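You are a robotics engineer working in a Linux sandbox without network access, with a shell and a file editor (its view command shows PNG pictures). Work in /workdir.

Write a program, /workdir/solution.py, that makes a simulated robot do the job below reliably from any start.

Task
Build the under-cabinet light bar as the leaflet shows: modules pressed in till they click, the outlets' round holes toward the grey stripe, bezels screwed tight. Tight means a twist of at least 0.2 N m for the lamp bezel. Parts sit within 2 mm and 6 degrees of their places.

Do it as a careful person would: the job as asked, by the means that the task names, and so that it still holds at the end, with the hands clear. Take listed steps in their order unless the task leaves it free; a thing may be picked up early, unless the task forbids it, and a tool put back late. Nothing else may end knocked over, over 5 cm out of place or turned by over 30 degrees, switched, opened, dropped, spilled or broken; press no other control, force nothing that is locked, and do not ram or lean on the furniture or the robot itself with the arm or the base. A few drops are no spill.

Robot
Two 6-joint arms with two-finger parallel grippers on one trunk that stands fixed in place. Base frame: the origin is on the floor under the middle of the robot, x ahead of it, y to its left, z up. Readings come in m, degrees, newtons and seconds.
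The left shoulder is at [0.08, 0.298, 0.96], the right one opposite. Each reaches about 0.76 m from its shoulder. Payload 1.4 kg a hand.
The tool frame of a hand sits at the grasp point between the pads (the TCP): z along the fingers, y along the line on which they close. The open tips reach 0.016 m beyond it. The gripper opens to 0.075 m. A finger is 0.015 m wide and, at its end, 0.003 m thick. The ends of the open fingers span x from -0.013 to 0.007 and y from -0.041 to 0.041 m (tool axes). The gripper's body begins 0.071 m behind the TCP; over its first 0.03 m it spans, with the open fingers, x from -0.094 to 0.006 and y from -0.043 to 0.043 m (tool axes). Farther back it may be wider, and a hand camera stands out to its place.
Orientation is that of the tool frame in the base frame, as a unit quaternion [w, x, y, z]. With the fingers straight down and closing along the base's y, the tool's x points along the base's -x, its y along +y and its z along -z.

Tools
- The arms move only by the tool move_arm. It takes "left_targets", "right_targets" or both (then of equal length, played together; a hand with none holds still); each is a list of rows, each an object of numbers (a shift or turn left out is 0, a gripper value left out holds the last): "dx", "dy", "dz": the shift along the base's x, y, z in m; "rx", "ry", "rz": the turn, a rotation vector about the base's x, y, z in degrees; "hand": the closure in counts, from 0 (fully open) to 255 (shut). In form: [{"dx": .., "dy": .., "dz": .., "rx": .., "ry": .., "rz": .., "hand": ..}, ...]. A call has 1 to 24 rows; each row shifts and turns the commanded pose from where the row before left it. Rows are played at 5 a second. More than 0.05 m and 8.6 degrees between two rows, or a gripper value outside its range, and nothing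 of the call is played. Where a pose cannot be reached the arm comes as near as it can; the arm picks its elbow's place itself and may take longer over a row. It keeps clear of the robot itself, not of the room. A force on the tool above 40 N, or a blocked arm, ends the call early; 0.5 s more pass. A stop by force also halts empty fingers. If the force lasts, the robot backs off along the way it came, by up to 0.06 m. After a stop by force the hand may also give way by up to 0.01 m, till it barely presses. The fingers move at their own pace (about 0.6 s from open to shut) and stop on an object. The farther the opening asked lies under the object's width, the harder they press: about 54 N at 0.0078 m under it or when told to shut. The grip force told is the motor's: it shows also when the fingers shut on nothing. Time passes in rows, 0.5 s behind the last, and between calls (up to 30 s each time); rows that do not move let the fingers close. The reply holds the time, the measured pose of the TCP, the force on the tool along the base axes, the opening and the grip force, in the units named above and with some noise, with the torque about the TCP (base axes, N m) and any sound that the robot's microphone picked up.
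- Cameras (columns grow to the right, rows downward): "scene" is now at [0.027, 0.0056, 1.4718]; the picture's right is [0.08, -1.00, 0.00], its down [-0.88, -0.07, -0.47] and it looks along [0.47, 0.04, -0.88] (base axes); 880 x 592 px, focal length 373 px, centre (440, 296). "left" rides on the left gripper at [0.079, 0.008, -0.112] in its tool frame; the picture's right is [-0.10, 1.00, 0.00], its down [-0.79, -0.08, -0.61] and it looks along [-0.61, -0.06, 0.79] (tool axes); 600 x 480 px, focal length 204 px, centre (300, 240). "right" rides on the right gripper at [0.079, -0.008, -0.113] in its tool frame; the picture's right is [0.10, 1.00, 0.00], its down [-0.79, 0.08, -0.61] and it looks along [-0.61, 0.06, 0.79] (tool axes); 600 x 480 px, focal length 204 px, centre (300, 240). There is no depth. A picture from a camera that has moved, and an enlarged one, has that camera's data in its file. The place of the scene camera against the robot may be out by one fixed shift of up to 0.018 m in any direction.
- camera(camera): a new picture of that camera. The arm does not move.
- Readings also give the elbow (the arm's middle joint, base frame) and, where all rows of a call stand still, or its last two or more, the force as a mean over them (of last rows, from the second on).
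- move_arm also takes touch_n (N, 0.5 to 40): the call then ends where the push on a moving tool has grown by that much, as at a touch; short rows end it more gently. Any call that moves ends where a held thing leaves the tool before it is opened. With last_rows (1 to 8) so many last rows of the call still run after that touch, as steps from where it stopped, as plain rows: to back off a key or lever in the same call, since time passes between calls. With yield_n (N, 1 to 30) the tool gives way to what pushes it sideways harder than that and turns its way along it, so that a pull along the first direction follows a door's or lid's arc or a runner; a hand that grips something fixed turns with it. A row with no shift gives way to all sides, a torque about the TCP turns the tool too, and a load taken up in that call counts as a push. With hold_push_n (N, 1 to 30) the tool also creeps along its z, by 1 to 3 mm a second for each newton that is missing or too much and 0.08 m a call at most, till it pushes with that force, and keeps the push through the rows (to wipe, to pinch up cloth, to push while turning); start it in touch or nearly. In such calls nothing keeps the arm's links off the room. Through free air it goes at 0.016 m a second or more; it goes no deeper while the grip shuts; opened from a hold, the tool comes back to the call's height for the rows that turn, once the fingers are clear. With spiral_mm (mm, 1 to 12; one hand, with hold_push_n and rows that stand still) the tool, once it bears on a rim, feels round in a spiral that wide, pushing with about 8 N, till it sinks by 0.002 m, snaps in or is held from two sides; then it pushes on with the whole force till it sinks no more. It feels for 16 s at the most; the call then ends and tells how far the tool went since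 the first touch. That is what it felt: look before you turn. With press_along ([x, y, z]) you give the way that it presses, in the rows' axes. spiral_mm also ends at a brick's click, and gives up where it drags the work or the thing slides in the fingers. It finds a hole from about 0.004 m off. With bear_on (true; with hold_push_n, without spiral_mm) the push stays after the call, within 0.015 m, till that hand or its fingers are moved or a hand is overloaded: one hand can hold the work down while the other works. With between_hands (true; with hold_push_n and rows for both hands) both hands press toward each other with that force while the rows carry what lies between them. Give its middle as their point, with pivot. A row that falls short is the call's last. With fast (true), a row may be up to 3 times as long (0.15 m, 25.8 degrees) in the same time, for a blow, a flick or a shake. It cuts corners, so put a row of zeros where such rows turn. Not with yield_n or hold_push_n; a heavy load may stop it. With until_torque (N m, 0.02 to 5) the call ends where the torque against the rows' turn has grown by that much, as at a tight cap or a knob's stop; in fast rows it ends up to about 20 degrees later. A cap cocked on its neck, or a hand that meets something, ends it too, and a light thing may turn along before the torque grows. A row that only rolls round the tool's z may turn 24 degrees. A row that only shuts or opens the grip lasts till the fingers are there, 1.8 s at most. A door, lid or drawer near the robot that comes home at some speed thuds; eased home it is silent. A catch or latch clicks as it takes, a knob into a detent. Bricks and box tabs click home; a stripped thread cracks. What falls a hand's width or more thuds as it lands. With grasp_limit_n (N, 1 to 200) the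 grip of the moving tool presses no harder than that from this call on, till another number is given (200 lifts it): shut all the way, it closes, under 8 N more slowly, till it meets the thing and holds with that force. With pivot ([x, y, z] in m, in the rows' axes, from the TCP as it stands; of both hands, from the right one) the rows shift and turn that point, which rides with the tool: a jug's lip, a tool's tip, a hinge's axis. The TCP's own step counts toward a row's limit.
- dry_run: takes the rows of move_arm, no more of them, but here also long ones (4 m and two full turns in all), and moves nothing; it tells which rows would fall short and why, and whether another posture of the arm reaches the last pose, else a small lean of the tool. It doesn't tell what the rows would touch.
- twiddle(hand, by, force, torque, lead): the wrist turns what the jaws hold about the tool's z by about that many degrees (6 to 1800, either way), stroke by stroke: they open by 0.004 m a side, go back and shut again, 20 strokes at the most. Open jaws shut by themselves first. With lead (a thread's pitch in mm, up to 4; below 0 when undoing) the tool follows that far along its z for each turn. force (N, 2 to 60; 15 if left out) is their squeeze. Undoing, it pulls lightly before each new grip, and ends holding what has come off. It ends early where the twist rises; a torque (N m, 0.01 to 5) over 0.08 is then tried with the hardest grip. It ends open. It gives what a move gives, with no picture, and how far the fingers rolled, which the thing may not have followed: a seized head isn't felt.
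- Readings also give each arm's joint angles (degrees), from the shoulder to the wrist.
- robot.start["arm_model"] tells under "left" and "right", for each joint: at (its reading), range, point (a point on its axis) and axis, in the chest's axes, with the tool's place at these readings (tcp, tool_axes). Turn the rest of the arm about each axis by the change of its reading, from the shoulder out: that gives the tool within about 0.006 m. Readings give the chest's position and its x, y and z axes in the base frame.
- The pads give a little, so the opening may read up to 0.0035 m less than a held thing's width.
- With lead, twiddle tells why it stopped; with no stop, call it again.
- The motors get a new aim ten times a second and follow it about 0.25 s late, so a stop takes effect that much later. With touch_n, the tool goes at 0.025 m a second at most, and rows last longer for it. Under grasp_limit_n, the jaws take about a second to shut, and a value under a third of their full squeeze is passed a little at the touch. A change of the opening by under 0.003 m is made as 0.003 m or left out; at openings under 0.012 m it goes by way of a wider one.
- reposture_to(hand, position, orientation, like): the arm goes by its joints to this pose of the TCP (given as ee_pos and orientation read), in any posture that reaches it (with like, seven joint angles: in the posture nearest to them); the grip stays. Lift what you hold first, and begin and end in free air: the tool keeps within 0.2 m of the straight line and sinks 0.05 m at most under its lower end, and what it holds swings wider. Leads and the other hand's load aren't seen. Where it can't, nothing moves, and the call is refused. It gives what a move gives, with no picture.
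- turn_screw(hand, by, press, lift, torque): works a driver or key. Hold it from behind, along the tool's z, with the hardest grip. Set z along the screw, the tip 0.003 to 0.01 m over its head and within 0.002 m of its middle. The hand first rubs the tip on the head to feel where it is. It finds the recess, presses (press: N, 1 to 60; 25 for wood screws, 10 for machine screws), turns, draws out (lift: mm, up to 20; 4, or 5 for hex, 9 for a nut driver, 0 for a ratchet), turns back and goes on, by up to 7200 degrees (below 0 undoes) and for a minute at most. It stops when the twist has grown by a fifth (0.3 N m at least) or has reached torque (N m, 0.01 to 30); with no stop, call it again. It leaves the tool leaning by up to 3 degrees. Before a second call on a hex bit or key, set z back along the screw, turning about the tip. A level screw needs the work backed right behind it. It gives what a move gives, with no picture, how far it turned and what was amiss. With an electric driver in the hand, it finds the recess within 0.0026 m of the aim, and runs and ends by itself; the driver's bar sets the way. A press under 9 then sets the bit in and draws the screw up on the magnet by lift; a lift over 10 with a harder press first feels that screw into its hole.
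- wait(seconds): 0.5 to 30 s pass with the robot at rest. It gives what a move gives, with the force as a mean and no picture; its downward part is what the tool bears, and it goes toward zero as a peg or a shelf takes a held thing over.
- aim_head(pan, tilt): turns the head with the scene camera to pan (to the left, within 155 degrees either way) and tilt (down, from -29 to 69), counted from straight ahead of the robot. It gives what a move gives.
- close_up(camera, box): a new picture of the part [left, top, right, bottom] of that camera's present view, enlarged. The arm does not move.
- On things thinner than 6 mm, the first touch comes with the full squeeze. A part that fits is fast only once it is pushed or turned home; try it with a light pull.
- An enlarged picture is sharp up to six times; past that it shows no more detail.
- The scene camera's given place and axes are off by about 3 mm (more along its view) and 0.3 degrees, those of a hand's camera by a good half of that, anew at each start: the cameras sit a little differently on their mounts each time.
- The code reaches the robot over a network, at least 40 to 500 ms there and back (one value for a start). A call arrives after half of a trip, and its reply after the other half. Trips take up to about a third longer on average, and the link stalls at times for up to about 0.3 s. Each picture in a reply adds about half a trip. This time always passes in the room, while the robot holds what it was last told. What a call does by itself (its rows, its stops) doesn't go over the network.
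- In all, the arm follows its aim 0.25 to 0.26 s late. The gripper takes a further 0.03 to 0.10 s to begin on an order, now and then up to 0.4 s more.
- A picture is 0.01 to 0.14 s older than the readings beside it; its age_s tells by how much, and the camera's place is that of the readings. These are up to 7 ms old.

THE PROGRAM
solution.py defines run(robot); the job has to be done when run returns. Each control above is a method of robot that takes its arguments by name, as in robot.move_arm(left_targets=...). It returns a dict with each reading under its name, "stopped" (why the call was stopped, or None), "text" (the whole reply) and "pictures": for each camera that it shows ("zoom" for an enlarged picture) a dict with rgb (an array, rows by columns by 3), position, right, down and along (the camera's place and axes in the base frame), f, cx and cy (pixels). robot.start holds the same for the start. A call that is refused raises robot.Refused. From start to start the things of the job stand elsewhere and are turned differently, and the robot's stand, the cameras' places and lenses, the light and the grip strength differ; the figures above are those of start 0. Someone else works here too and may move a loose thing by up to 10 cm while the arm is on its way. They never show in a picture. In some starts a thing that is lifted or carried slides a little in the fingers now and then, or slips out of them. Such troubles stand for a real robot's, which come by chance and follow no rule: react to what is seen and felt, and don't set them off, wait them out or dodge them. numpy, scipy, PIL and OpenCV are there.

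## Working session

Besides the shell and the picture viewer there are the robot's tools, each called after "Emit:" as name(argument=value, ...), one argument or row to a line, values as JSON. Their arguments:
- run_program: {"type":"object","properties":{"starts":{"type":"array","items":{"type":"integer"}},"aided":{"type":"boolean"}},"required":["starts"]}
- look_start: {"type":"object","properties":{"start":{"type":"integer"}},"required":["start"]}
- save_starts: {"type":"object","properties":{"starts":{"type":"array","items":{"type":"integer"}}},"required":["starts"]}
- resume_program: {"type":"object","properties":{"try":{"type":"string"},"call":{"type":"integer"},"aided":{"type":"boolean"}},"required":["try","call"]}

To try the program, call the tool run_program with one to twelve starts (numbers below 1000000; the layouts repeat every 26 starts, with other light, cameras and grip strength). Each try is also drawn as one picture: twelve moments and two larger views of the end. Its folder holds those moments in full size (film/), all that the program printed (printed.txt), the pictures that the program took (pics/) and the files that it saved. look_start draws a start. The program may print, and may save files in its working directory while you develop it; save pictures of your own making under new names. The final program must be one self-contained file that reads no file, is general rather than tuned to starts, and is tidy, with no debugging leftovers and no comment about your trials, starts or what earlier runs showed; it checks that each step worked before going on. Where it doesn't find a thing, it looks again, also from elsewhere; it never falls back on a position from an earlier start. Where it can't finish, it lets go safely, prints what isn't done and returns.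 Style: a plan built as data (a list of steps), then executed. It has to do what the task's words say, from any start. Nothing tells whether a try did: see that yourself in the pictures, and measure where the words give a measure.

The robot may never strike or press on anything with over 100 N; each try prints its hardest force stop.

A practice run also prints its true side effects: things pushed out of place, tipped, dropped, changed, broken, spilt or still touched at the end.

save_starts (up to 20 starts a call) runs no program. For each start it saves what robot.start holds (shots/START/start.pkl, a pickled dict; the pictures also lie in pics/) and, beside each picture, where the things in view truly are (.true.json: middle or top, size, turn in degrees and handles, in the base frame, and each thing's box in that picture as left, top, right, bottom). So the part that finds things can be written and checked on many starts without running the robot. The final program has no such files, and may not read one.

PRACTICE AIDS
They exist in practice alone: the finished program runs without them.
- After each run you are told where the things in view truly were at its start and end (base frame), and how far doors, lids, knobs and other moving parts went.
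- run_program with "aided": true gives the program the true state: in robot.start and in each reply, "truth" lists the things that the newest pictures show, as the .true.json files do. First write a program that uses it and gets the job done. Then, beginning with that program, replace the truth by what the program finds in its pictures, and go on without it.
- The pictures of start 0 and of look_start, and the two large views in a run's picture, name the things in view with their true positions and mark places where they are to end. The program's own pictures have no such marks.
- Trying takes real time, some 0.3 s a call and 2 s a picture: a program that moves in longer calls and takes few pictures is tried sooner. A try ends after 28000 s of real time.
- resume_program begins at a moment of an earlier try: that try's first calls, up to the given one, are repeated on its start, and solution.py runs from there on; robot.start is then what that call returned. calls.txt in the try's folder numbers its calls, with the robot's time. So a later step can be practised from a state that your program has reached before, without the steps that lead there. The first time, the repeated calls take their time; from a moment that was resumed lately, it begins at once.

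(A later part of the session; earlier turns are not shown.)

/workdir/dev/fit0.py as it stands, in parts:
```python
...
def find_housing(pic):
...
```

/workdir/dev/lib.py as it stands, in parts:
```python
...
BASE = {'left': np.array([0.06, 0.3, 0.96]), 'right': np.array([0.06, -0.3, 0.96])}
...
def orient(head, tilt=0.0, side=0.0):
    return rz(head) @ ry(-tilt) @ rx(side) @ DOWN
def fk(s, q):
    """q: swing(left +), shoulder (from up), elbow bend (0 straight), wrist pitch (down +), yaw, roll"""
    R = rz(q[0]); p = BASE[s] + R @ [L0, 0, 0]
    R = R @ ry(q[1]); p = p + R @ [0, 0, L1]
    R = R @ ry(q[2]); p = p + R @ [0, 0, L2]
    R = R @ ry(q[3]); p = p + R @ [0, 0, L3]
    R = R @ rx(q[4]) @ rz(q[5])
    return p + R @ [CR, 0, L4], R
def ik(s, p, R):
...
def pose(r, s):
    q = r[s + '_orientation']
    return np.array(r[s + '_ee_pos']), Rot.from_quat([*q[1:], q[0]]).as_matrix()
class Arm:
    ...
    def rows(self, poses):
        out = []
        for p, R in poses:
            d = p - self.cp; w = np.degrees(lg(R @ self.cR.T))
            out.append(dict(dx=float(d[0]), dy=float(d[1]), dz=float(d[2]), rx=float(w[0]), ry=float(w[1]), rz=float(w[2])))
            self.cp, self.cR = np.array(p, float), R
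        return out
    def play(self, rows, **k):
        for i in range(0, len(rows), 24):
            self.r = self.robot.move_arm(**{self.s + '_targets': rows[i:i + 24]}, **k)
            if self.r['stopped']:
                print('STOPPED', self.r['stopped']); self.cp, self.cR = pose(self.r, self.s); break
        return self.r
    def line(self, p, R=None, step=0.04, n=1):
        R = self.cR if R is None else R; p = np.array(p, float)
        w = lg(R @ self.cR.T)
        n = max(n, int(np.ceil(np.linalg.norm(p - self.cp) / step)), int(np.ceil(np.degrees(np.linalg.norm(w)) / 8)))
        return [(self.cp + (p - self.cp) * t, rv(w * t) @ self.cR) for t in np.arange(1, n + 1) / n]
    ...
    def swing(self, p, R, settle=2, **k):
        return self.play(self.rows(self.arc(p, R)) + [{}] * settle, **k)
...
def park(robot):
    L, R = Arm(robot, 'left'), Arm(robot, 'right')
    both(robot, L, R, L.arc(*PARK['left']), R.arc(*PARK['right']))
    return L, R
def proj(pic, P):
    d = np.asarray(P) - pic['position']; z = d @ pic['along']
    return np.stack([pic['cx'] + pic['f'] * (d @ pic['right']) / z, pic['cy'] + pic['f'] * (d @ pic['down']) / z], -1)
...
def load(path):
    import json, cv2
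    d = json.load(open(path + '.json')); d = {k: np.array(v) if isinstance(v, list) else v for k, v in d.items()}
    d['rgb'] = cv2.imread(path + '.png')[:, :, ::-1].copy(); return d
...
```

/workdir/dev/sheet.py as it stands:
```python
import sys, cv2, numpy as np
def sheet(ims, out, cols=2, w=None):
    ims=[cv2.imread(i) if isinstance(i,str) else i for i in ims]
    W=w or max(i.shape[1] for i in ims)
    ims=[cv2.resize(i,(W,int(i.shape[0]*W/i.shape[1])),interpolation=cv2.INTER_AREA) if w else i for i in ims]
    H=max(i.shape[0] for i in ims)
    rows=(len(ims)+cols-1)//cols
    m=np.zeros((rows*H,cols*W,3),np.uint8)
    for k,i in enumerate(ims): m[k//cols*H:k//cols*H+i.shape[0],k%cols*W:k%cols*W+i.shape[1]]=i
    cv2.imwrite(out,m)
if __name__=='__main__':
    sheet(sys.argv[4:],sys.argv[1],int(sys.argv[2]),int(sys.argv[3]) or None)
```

View /tmp/a.png

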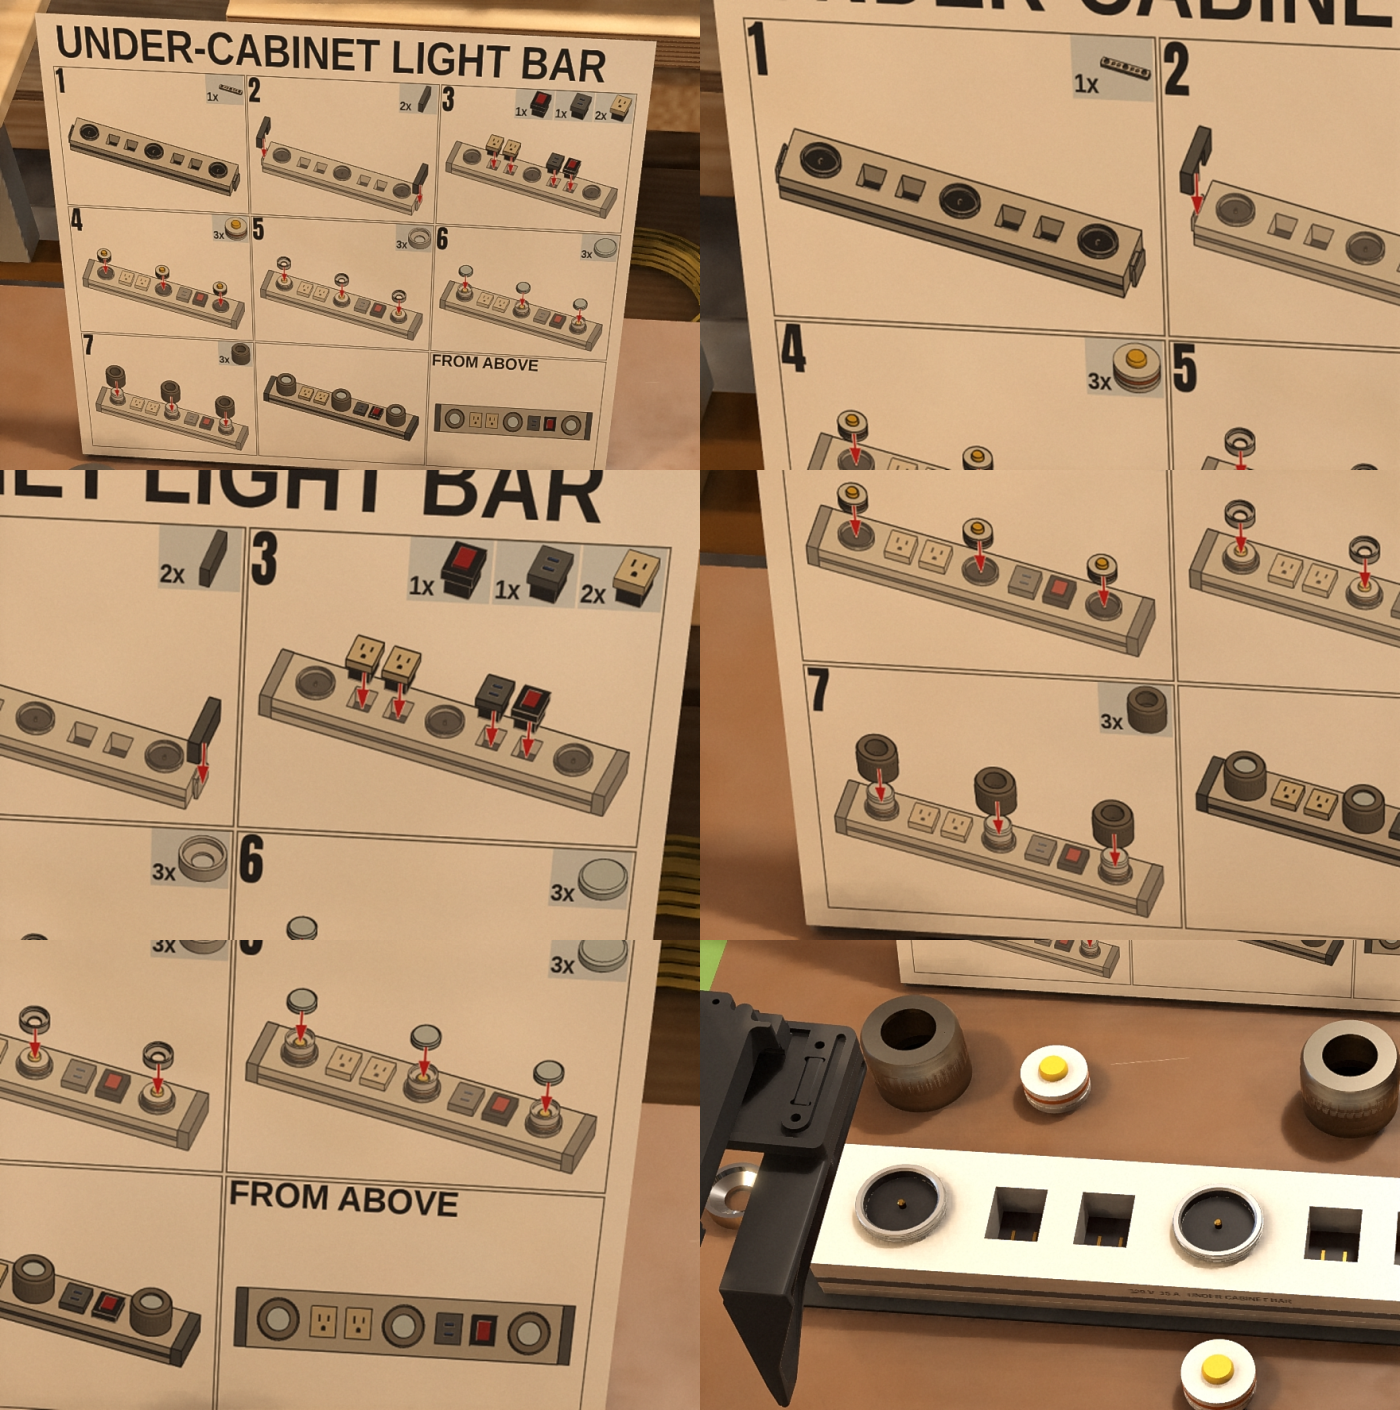

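View /tmp/b.png

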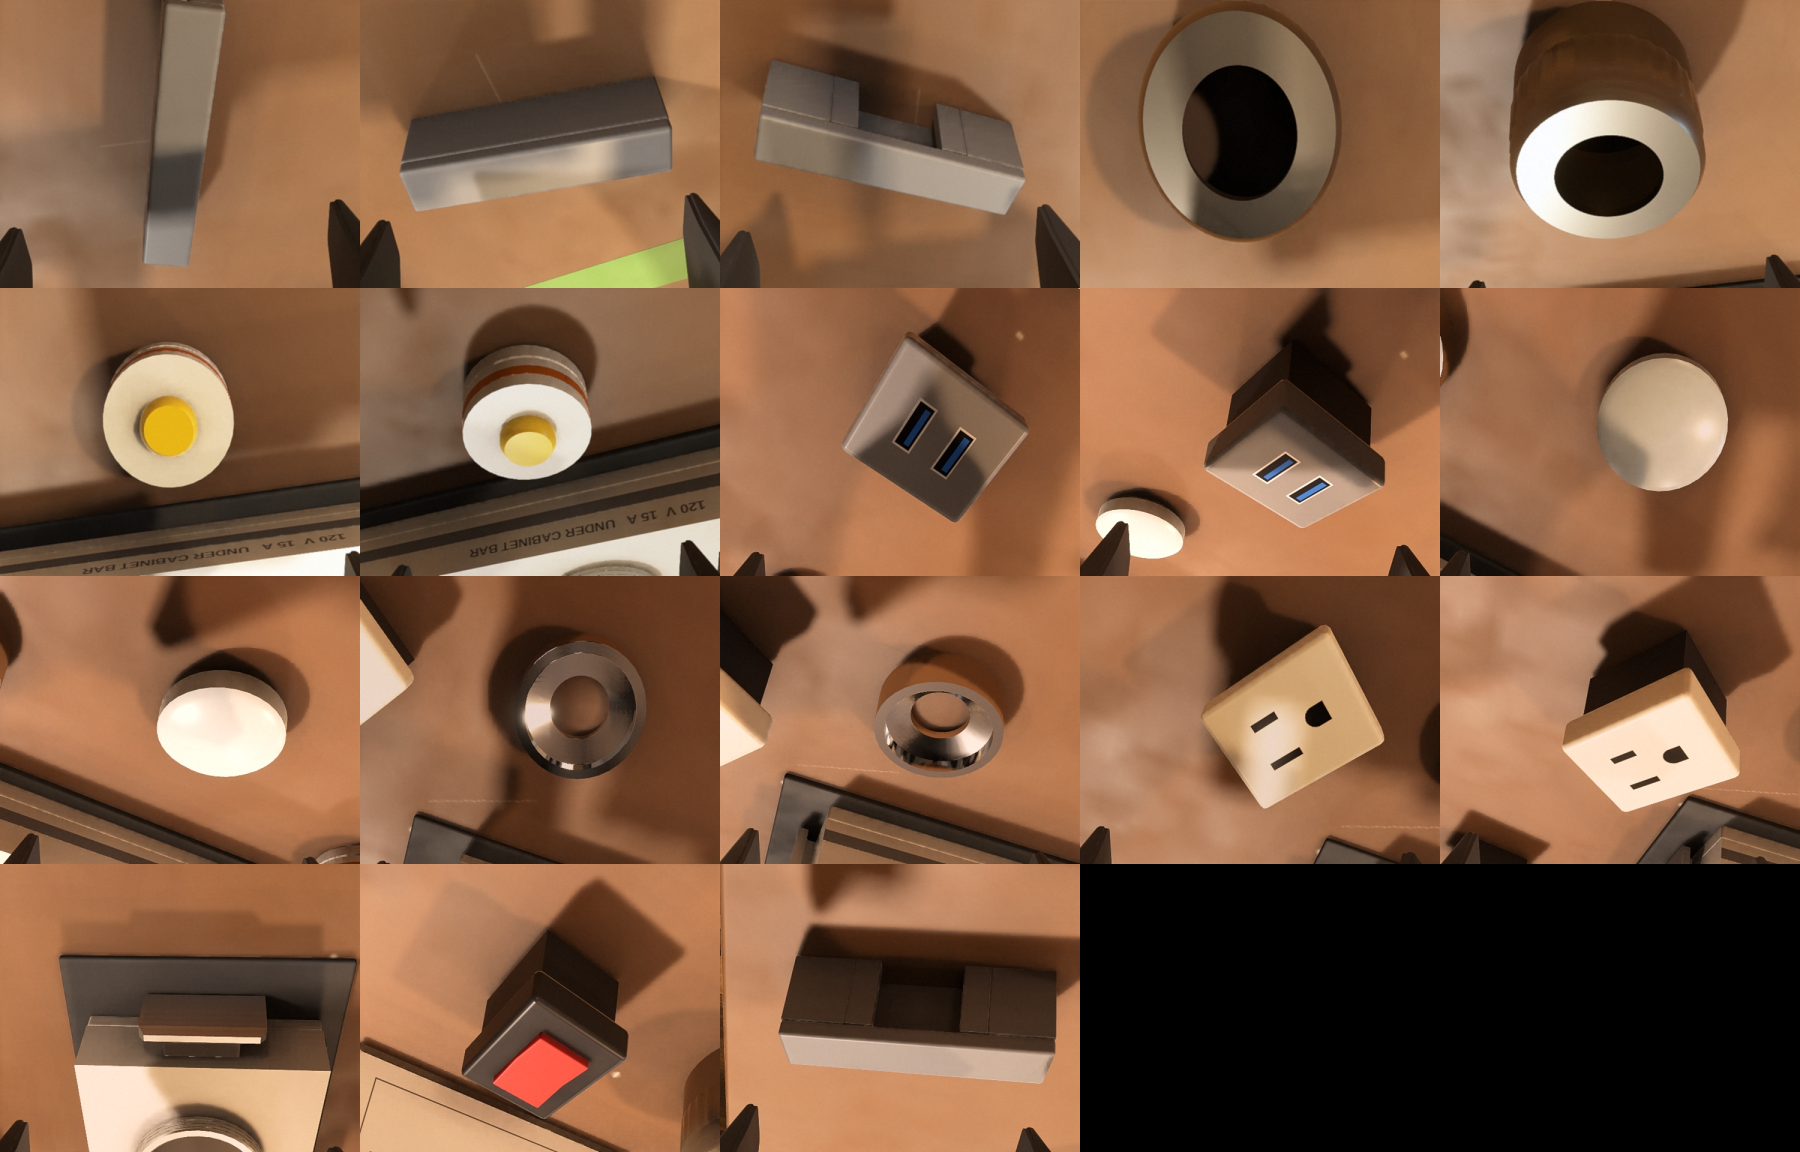

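```bash
cd /workdir && python - <<'E'
import pickle,sys,cv2,json,glob
sys.path.insert(0,'/workdir/dev')
from fit0 import *
from sheet import sheet
log=pickle.load(open('/workdir/runs/006_start0/log.pkl','rb'))
for i,l in enumerate(log): print(i,l[0],end='; ')
print()
for s in range(13):
    T=json.load(open(f'shots/{s}/pics/000_scene.true.json'))['things']
    try:
        h=find_housing(load(f'runs/005_start{s}/pics/003_scene'))
    except Exception as e: h=np.zeros(3)
    out=[]
    for t in T:
        c=np.array(t['centre']); d=min(np.linalg.norm(c[:2]-BASE[a][:2]) for a in BASE)
        if d>0.61: out.append('%s(%.2f,%.2f) %.3f'%(t['name'].split()[-1 if 'module' not in t['name'] else 0],c[0],c[1],d))
    print(s,h.round(3),'mid %.3f'%min(np.linalg.norm(h[:2]-BASE[a][:2]) for a in BASE),'; '.join(out))
E
```

```text
0 scene; 1 scene; 2 scene; 3 side; 4 side2; 5 back; 6 a; 7 az; 8 b; 9 bz; 10 c; 11 cz; 12 d; 13 dz; 14 e; 15 ez; 16 f; 17 fz; 
0 [ 0.525  0.114 -0.029] mid 0.500 cover(0.67,-0.22) 0.612; bezel(0.65,0.06) 0.633
1 [ 0.52   0.071 -0.044] mid 0.513 
2 [0.529 0.022 0.105] mid 0.545 lens(0.69,-0.33) 0.630; bezel(0.63,0.02) 0.635
3 [0.519 0.127 0.484] mid 0.491 cover(0.67,-0.10) 0.646
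4 [ 0.531 -0.036  0.082] mid 0.540 bezel(0.63,-0.03) 0.630
5 [ 0.519 -0.079  0.045] mid 0.509 lens(0.77,-0.36) 0.710; bezel(0.73,0.17) 0.683; bezel(0.62,-0.03) 0.626
6 [ 0.517  0.068 -0.19 ] mid 0.513 cover(0.66,-0.10) 0.635; bezel(0.64,0.08) 0.618; outlet(0.63,-0.01) 0.638
7 [ 0.566 -0.025  0.295] mid 0.576 cover(0.70,0.30) 0.644; bezel(0.70,0.19) 0.651; bezel(0.69,-0.02) 0.685; outlet(0.69,-0.31) 0.634
8 [0.582 0.017 0.481] mid 0.594 reflector(0.67,0.25) 0.610; cover(0.69,-0.19) 0.636; bezel(0.69,-0.05) 0.674; bezel(0.77,0.32) 0.710
9 [0.568 0.07  0.42 ] mid 0.557 bezel(0.71,0.35) 0.652; bezel(0.67,0.22) 0.619; bezel(0.67,0.03) 0.665; outlet(0.69,-0.15) 0.646; outlet(0.68,-0.07) 0.659
10 [ 0.574 -0.028 -0.106] mid 0.581 lens(0.68,-0.23) 0.622; bezel(0.76,0.20) 0.712; bezel(0.67,0.09) 0.650; bezel(0.68,-0.00) 0.686; outlet(0.69,-0.09) 0.660
11 [ 0.523 -0.029 -0.116] mid 0.536 cover(0.73,-0.32) 0.672; outlet(0.64,0.04) 0.636
12 [0. 0. 0.] mid 0.306 lens(0.70,-0.03) 0.698; lens(0.67,-0.12) 0.633; cover(0.70,-0.19) 0.651; bezel(0.70,0.28) 0.637; bezel(0.67,0.43) 0.627; bezel(0.69,0.10) 0.658
```

```bash
cd /workdir && python - <<'E'
import pickle,sys,cv2,json,glob
sys.path.insert(0,'/workdir/dev')
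from fit0 import *
from sheet import sheet
log=pickle.load(open('/workdir/runs/006_start0/log.pkl','rb'))
ims=[]
for i in (3,4,5):
    l=log[i]; print(len(l), [type(x) for x in l]); r=l[1]; pic=l[2]
    for s in ('left','right'): print(s,pose(r,s)[0],pose(r,s)[1].round(2).tolist(),r[s+'_finger_gap'])
    print(pic['position'],pic['along'],pic['f'])
    ims.append(pic['rgb'][:,:,::-1])
sheet(ims,'/tmp/a.png',3)
E
```

```text
3 [<class 'str'>, <class 'dict'>, <class 'dict'>]
left [0.452  0.0003 0.9998] [[0.7, 0.2, 0.69], [0.71, -0.18, -0.68], [-0.01, 0.96, -0.27]] 0.075
right [ 0.2263 -0.5401  0.938 ] [[-0.58, 0.81, 0.05], [0.81, 0.58, -0.09], [-0.1, -0.01, -1.0]] 0.075
[0.0349 0.0056 1.4795] [ 0.5582  0.0385 -0.8288] 1341.3
3 [<class 'str'>, <class 'dict'>, <class 'dict'>]
left [0.4462 0.0013 0.9994] [[-0.71, -0.18, 0.69], [-0.71, 0.19, -0.68], [-0.01, -0.97, -0.26]] 0.075
right [ 0.2259 -0.5396  0.9374] [[-0.58, 0.81, 0.05], [0.81, 0.58, -0.08], [-0.1, -0.01, -1.0]] 0.075
[0.0349 0.0056 1.4795] [ 0.5582  0.0385 -0.8288] 1341.3
3 [<class 'str'>, <class 'dict'>, <class 'dict'>]
left [0.4486 0.002  0.9859] [[-0.21, 0.71, 0.67], [0.19, 0.71, -0.68], [-0.96, -0.02, -0.28]] 0.075
right [ 0.2257 -0.5394  0.9371] [[-0.58, 0.81, 0.05], [0.81, 0.58, -0.08], [-0.09, -0.01, -1.0]] 0.075
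[0.0349 0.0056 1.4795] [ 0.5582  0.0385 -0.8288] 1341.3
```

View /tmp/a.png

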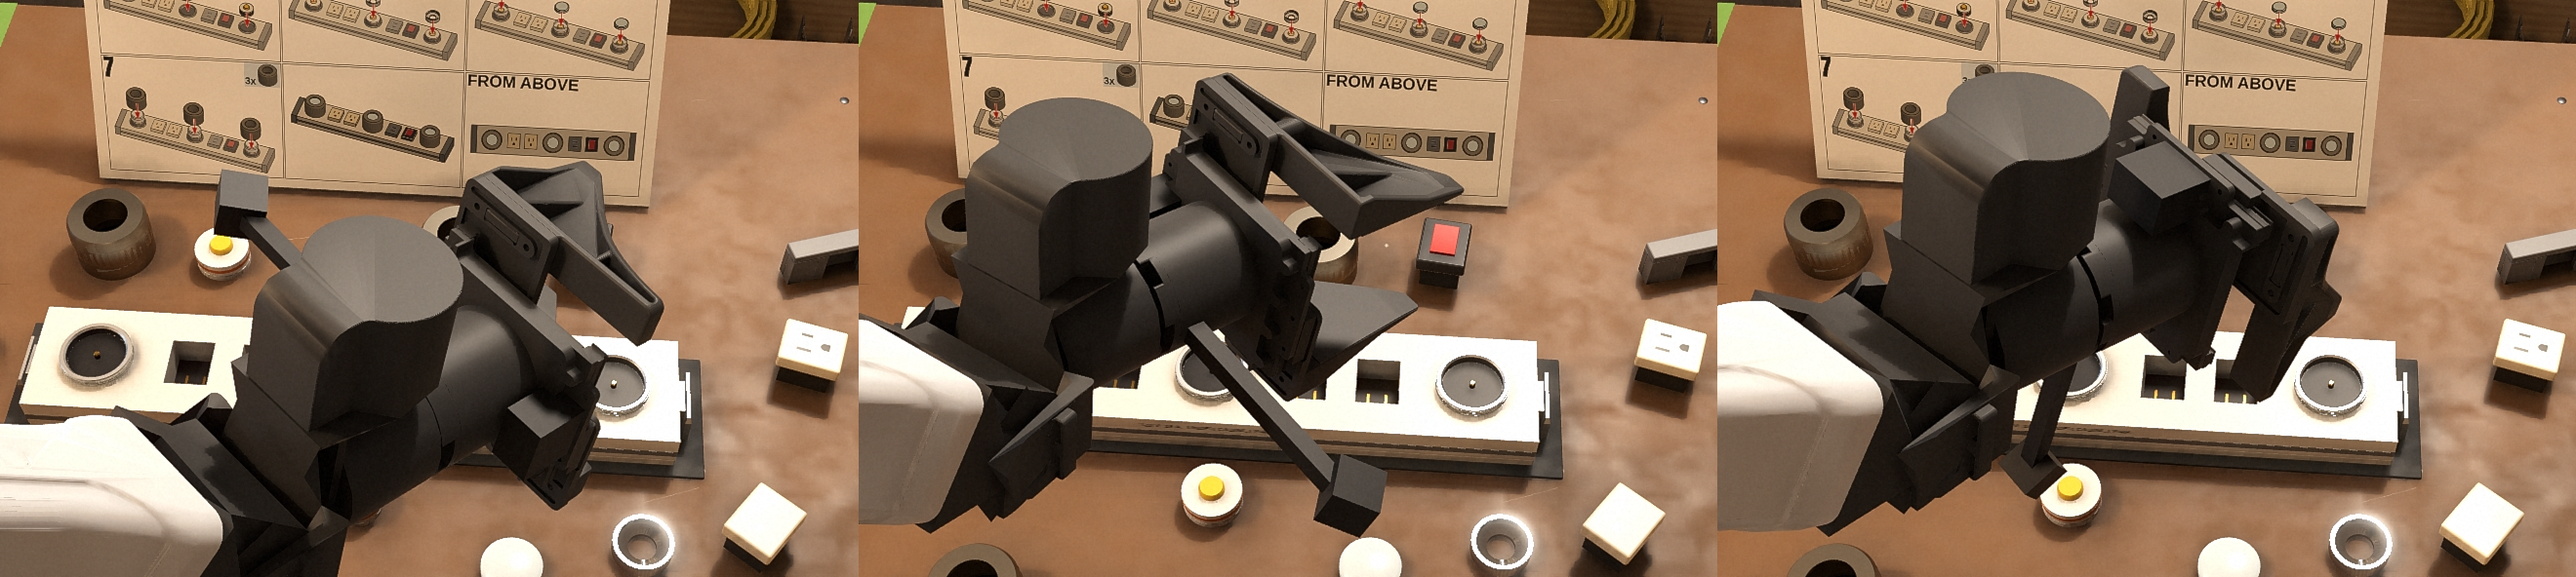

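```bash
cd /workdir && python - <<'E'
import pickle,sys,cv2,json,glob
sys.path.insert(0,'/workdir/dev')
from fit0 import *
from sheet import sheet
log=pickle.load(open('/workdir/runs/007_start0/log.pkl','rb'))
ims=[]
for i,l in enumerate(log):
    if l[0].startswith('finger'):
        r=l[1]; pic=l[2]; s=l[3][0]
        p,R=pose(r,s)
        print(i,l[0],s,r[s+'_finger_gap'],(R.T@(pic['position']-p)).round(4),pic['f'],pic['cx'],pic['cy'])
        if s=='left':
            im=(255*(pic['rgb']/255.)**0.55).astype(np.uint8)
            ims.append(im[:,:,::-1])
sheet(ims,'/tmp/a.png',4,480)
E
```

```text
23 finger left 0.075 [ 0.0796  0.008  -0.1121] 204.1 300.0 240.0
24 fingerz left 0.075 [ 0.0796  0.008  -0.1121] 612.3 301.5 264.9
25 finger left 0.046 [ 0.0796  0.008  -0.1123] 204.1 300.0 240.0
26 fingerz left 0.046 [ 0.0796  0.008  -0.1123] 612.3 301.2 264.6
27 finger left 0.0189 [ 0.0795  0.008  -0.1122] 204.1 300.0 240.0
28 fingerz left 0.0189 [ 0.0795  0.008  -0.1122] 612.3 301.5 264.9
29 finger left 0.0 [ 0.0796  0.008  -0.1122] 204.1 300.0 240.0
30 fingerz left 0.0 [ 0.0796  0.008  -0.1122] 612.3 301.5 264.3
53 finger right 0.075 [ 0.0793 -0.0071 -0.1127] 204.1 300.0 240.0
54 fingerz right 0.075 [ 0.0793 -0.0071 -0.1127] 612.3 303.6 268.2
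55 finger right 0.046 [ 0.0789 -0.0071 -0.1126] 204.1 300.0 240.0
56 fingerz right 0.046 [ 0.0789 -0.0071 -0.1126] 612.3 303.3 268.8
57 finger right 0.0189 [ 0.0789 -0.0075 -0.1125] 204.1 300.0 240.0
58 fingerz right 0.0189 [ 0.0789 -0.0075 -0.1125] 612.3 302.1 268.2
59 finger right 0.0 [ 0.0789 -0.0075 -0.1125] 204.1 300.0 240.0
60 fingerz right 0.0 [ 0.0789 -0.0075 -0.1125] 612.3 301.8 268.2
```

View /tmp/a.png

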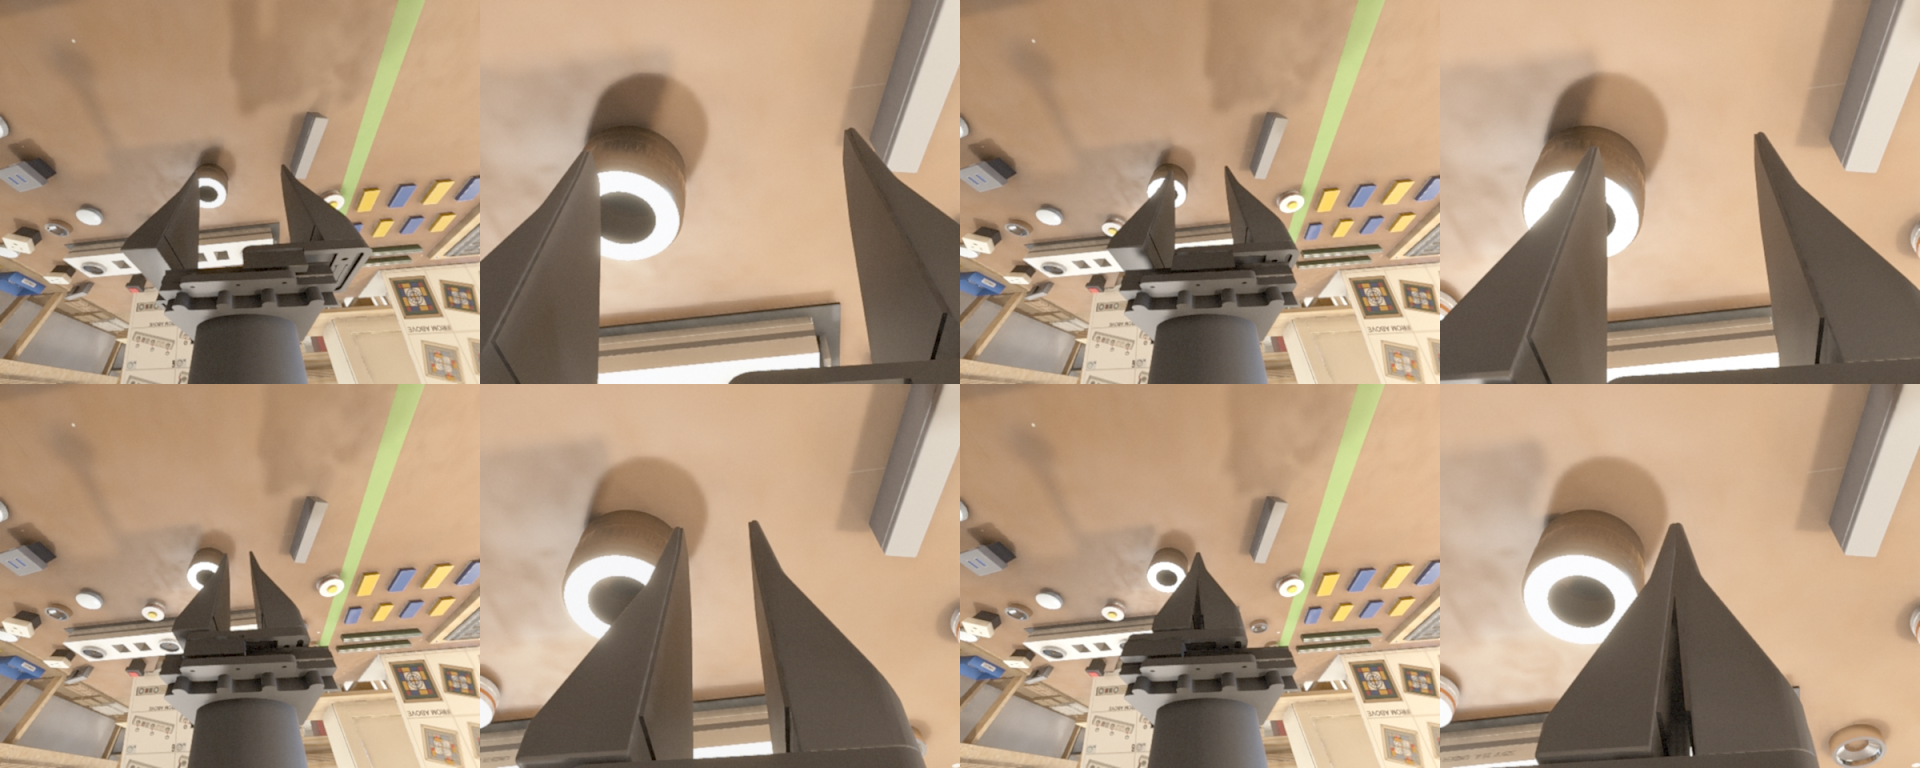

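```bash
cd /workdir && python - <<'E'
import pickle,sys,cv2,json,glob
sys.path.insert(0,'/workdir/dev')
from fit0 import *
from sheet import sheet
log=pickle.load(open('/workdir/runs/007_start0/log.pkl','rb'))
ims=[]
for i in (24,28,54,58):
    pic=log[i][2]
    im=(255*np.clip(pic['rgb']/120.,0,1)**0.7).astype(np.uint8)[:,:,::-1].copy()
    im=cv2.resize(im,None,fx=1.5,fy=1.5)
    for x in range(0,600,50): cv2.line(im,(int(x*1.5),0),(int(x*1.5),720),(255,255,0),1) if x%100==0 else None; cv2.putText(im,str(x),(int(x*1.5),12),0,0.4,(0,0,255))
    for y in range(0,480,50): cv2.line(im,(0,int(y*1.5)),(900,int(y*1.5)),(255,255,0),1) if y%100==0 else None; cv2.putText(im,str(y),(0,int(y*1.5)),0,0.4,(0,0,255))
    ims.append(im[200:])
sheet(ims,'/tmp/a.png',2)
E
```

```text
(no output)
```

View /tmp/a.png

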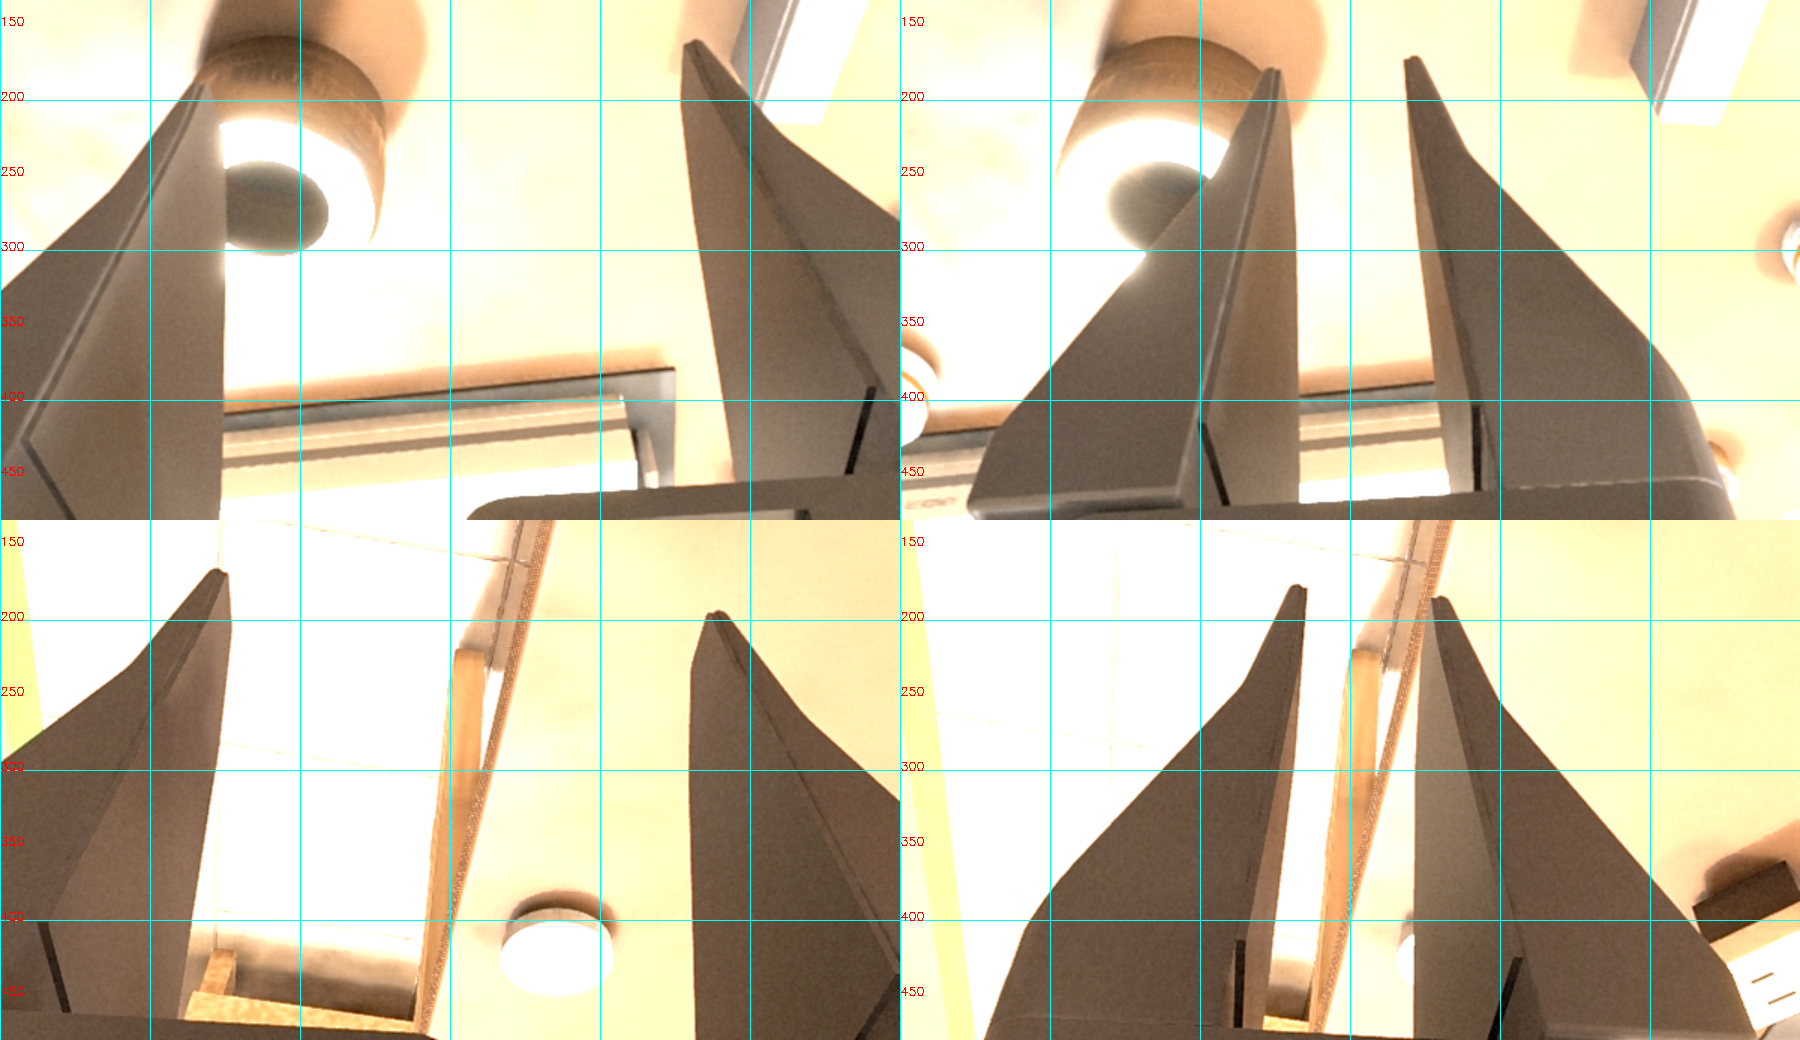

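```bash
cd /workdir && python - <<'E'
import pickle,sys,cv2,json,glob
sys.path.insert(0,'/workdir/dev')
from fit0 import *
from scipy.optimize import least_squares
log=pickle.load(open('/workdir/runs/007_start0/log.pkl','rb'))
def tool(i):
    l=log[i]; s=l[3][0]; p,R=pose(l[1],s); pic=dict(l[2]); pic['position']=R.T@(pic['position']-p)
    for k in('right','down','along'): pic[k]=R.T@pic[k]
    return pic,l[1][s+'_finger_gap']
obs={ 'tin':{(24,-1):(209,86),(24,1):(684,44),(28,-1):(381,70),(28,1):(504,59),(54,-1):(228,53),(54,1):(707,94),(58,-1):(406,68),(58,1):(533,79)},
'tout':{(24,-1):(200,84),(24,1):(698,41),(28,-1):(367,69),(28,1):(517,57),(54,-1):(215,49),(54,1):(720,91),(58,-1):(394,65),(58,1):(546,77)},
'far':{(24,1):(681,100),(54,-1):(232,110),(54,1):(692,148),(58,1):(519,130)},
'knee':{(24,-1):(112,190),(24,1):(782,133),(28,1):(570,153),(54,-1):(128,147),(54,1):(805,193),(58,-1):(341,166),(58,1):(603,187)},
'notch':{(24,-1):(26,440),(24,1):(872,388),(28,-1):(302,422),(28,1):(576,407),(54,-1):(44,403),(54,1):(898,452),(58,-1):(341,420),(58,1):(619,437)}}
names=list(obs)
def res(x):
    out=[]
    for k,n in enumerate(names):
        for (i,sg),uv in obs[n].items():
            pic,g=tool(i); pic['position']=pic['position']+x[-6:].reshape(2,3)[int(i>30)]
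            P=x[3*k:3*k+3]*[1,sg,1]+[0,sg*g/2,0]
            out+=list(proj(pic,P)-np.array([uv[0],uv[1]+200])/1.5)
    return np.r_[out,x[-6:]/0.002]
r=least_squares(res,np.zeros(3*len(names)+6),x_scale=1e-3)
for k,n in enumerate(names): print(n,(r.x[3*k:3*k+3]*1000).round(1))
print(r.x[-6:]*1000,r.fun.round(1))
for i in (24,54):
    pic,g=tool(i); print(pic['position'],pic['right'],pic['down'],pic['along'])
# far edge on the plane y=gap/2
for i,sg,uv in [(24,-1,(223,500)),(24,-1,(225,250)),(24,1,(733,470)),(24,1,(700,250)),(54,-1,(180,500)),(54,1,(695,500))]:
    pic,g=tool(i); pic['position']=pic['position']+r.x[-6:].reshape(2,3)[int(i>30)]
    u,v=uv[0]/1.5,(uv[1]+200)/1.5
    d=pic['along']+((u-pic['cx'])*pic['right']+(v-pic['cy'])*pic['down'])/pic['f']
    print((pic['position']+d*(sg*(g/2+0.001)-pic['position'][1])/d[1])*1000)
E
```

```text
tin [ 7.1  0.5 15. ]
tout [ 7.1  2.6 15.8]
far [-0.  -0.9 10.2]
knee [  7.6   8.  -12.3]
notch [  8.1   4.1 -55. ]
[-0.1023  0.4201 -0.9133  0.1023 -2.5262  0.9133] [-0.1 -0.7  0.6  0.5  0.2  0.3  1.   0.6 -0.4 -0.4 -0.6  0.1  1.2 -0.3 -0.  -0.2 -1.9 -0.3 -0.3  0.1  1.   0.   1.  -0.4 -0.2 -0.2 -1.4  1.2  0.4 -0.7 -0.2  0.2 -0.8  0.3  0.3 -1.   0.4 -0.7  0.6
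  1.5  0.6 -0.7  1.6  2.3  0.7 -0.   0.  -1.2 -0.7  4.6  1.3 -2.6 -0.  -2.5 -0.3  0.  -0.7 -0.4 -1.   0.2 -0.6 -1.2 -1.  -1.4 -1.6  2.2  0.9  0.1  1.   0.7 -0.1  0.2 -0.5  0.1 -1.3  0.5]
[ 0.0796  0.008  -0.1121] [-0.0958  0.9955 -0.0002] [-0.7861 -0.0758 -0.6133] [-0.6105 -0.0585  0.7899]
[ 0.0793 -0.0071 -0.1127] [ 0.0992  0.9951 -0.0001] [-0.7857  0.0783 -0.6136] [-0.6107  0.061   0.7896]
[-39.9337 -38.5    -29.9767]
[-16.3257 -38.5      1.458 ]
[-38.3191  38.5    -30.9919]
[-20.3226  38.5     -2.452 ]
[-42.5183 -38.5    -31.3529]
[-37.4263  38.5    -29.6159]
```

```bash
cd /workdir
cat > solution.py <<'E'
import sys; sys.path.insert(0, '/workdir/dev')
from fit0 import *
import pickle
def run(robot):
    L, R = park(robot)
    log = []
    def rec(tag):
        q = ik('left', *pose(L.r, 'left'))[0]; qc = ik('left', L.cp, L.cR)[0]
        log.append((tag, L.r['time_s'], q, qc, pose(L.r, 'left')[0], L.cp.copy(), np.array(L.r['left_joint angles']), L.r.get('left_mean force', L.r['left_ft_force']), L.r['left_ft_torque']))
    L.swing([0.53, 0.1, 0.86], orient(-10, 22), settle=3); rec('start')
    print(L.r['text'])
    for k in range(3): L.r = robot.wait(seconds=2); rec('wait')
    q = ik('left', L.cp, L.cR)[0]
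    steps = np.array([0.1, 0.3, 0.3, 0.2, 0.2, 0.2])
    for sg, n in ((1, 14), (-1, 20), (1, 20)):
        for k in range(n):
            q = q + sg * steps * [1, -1, 1, 1, 1, 1]
            L.play(L.rows([fk('left', q)]) + [{}] * 2); rec('step')
        for k in range(2): L.r = robot.wait(seconds=2); rec('wait')
    pickle.dump(log, open('log.pkl', 'wb'))
E
```

```text
(no output)
```

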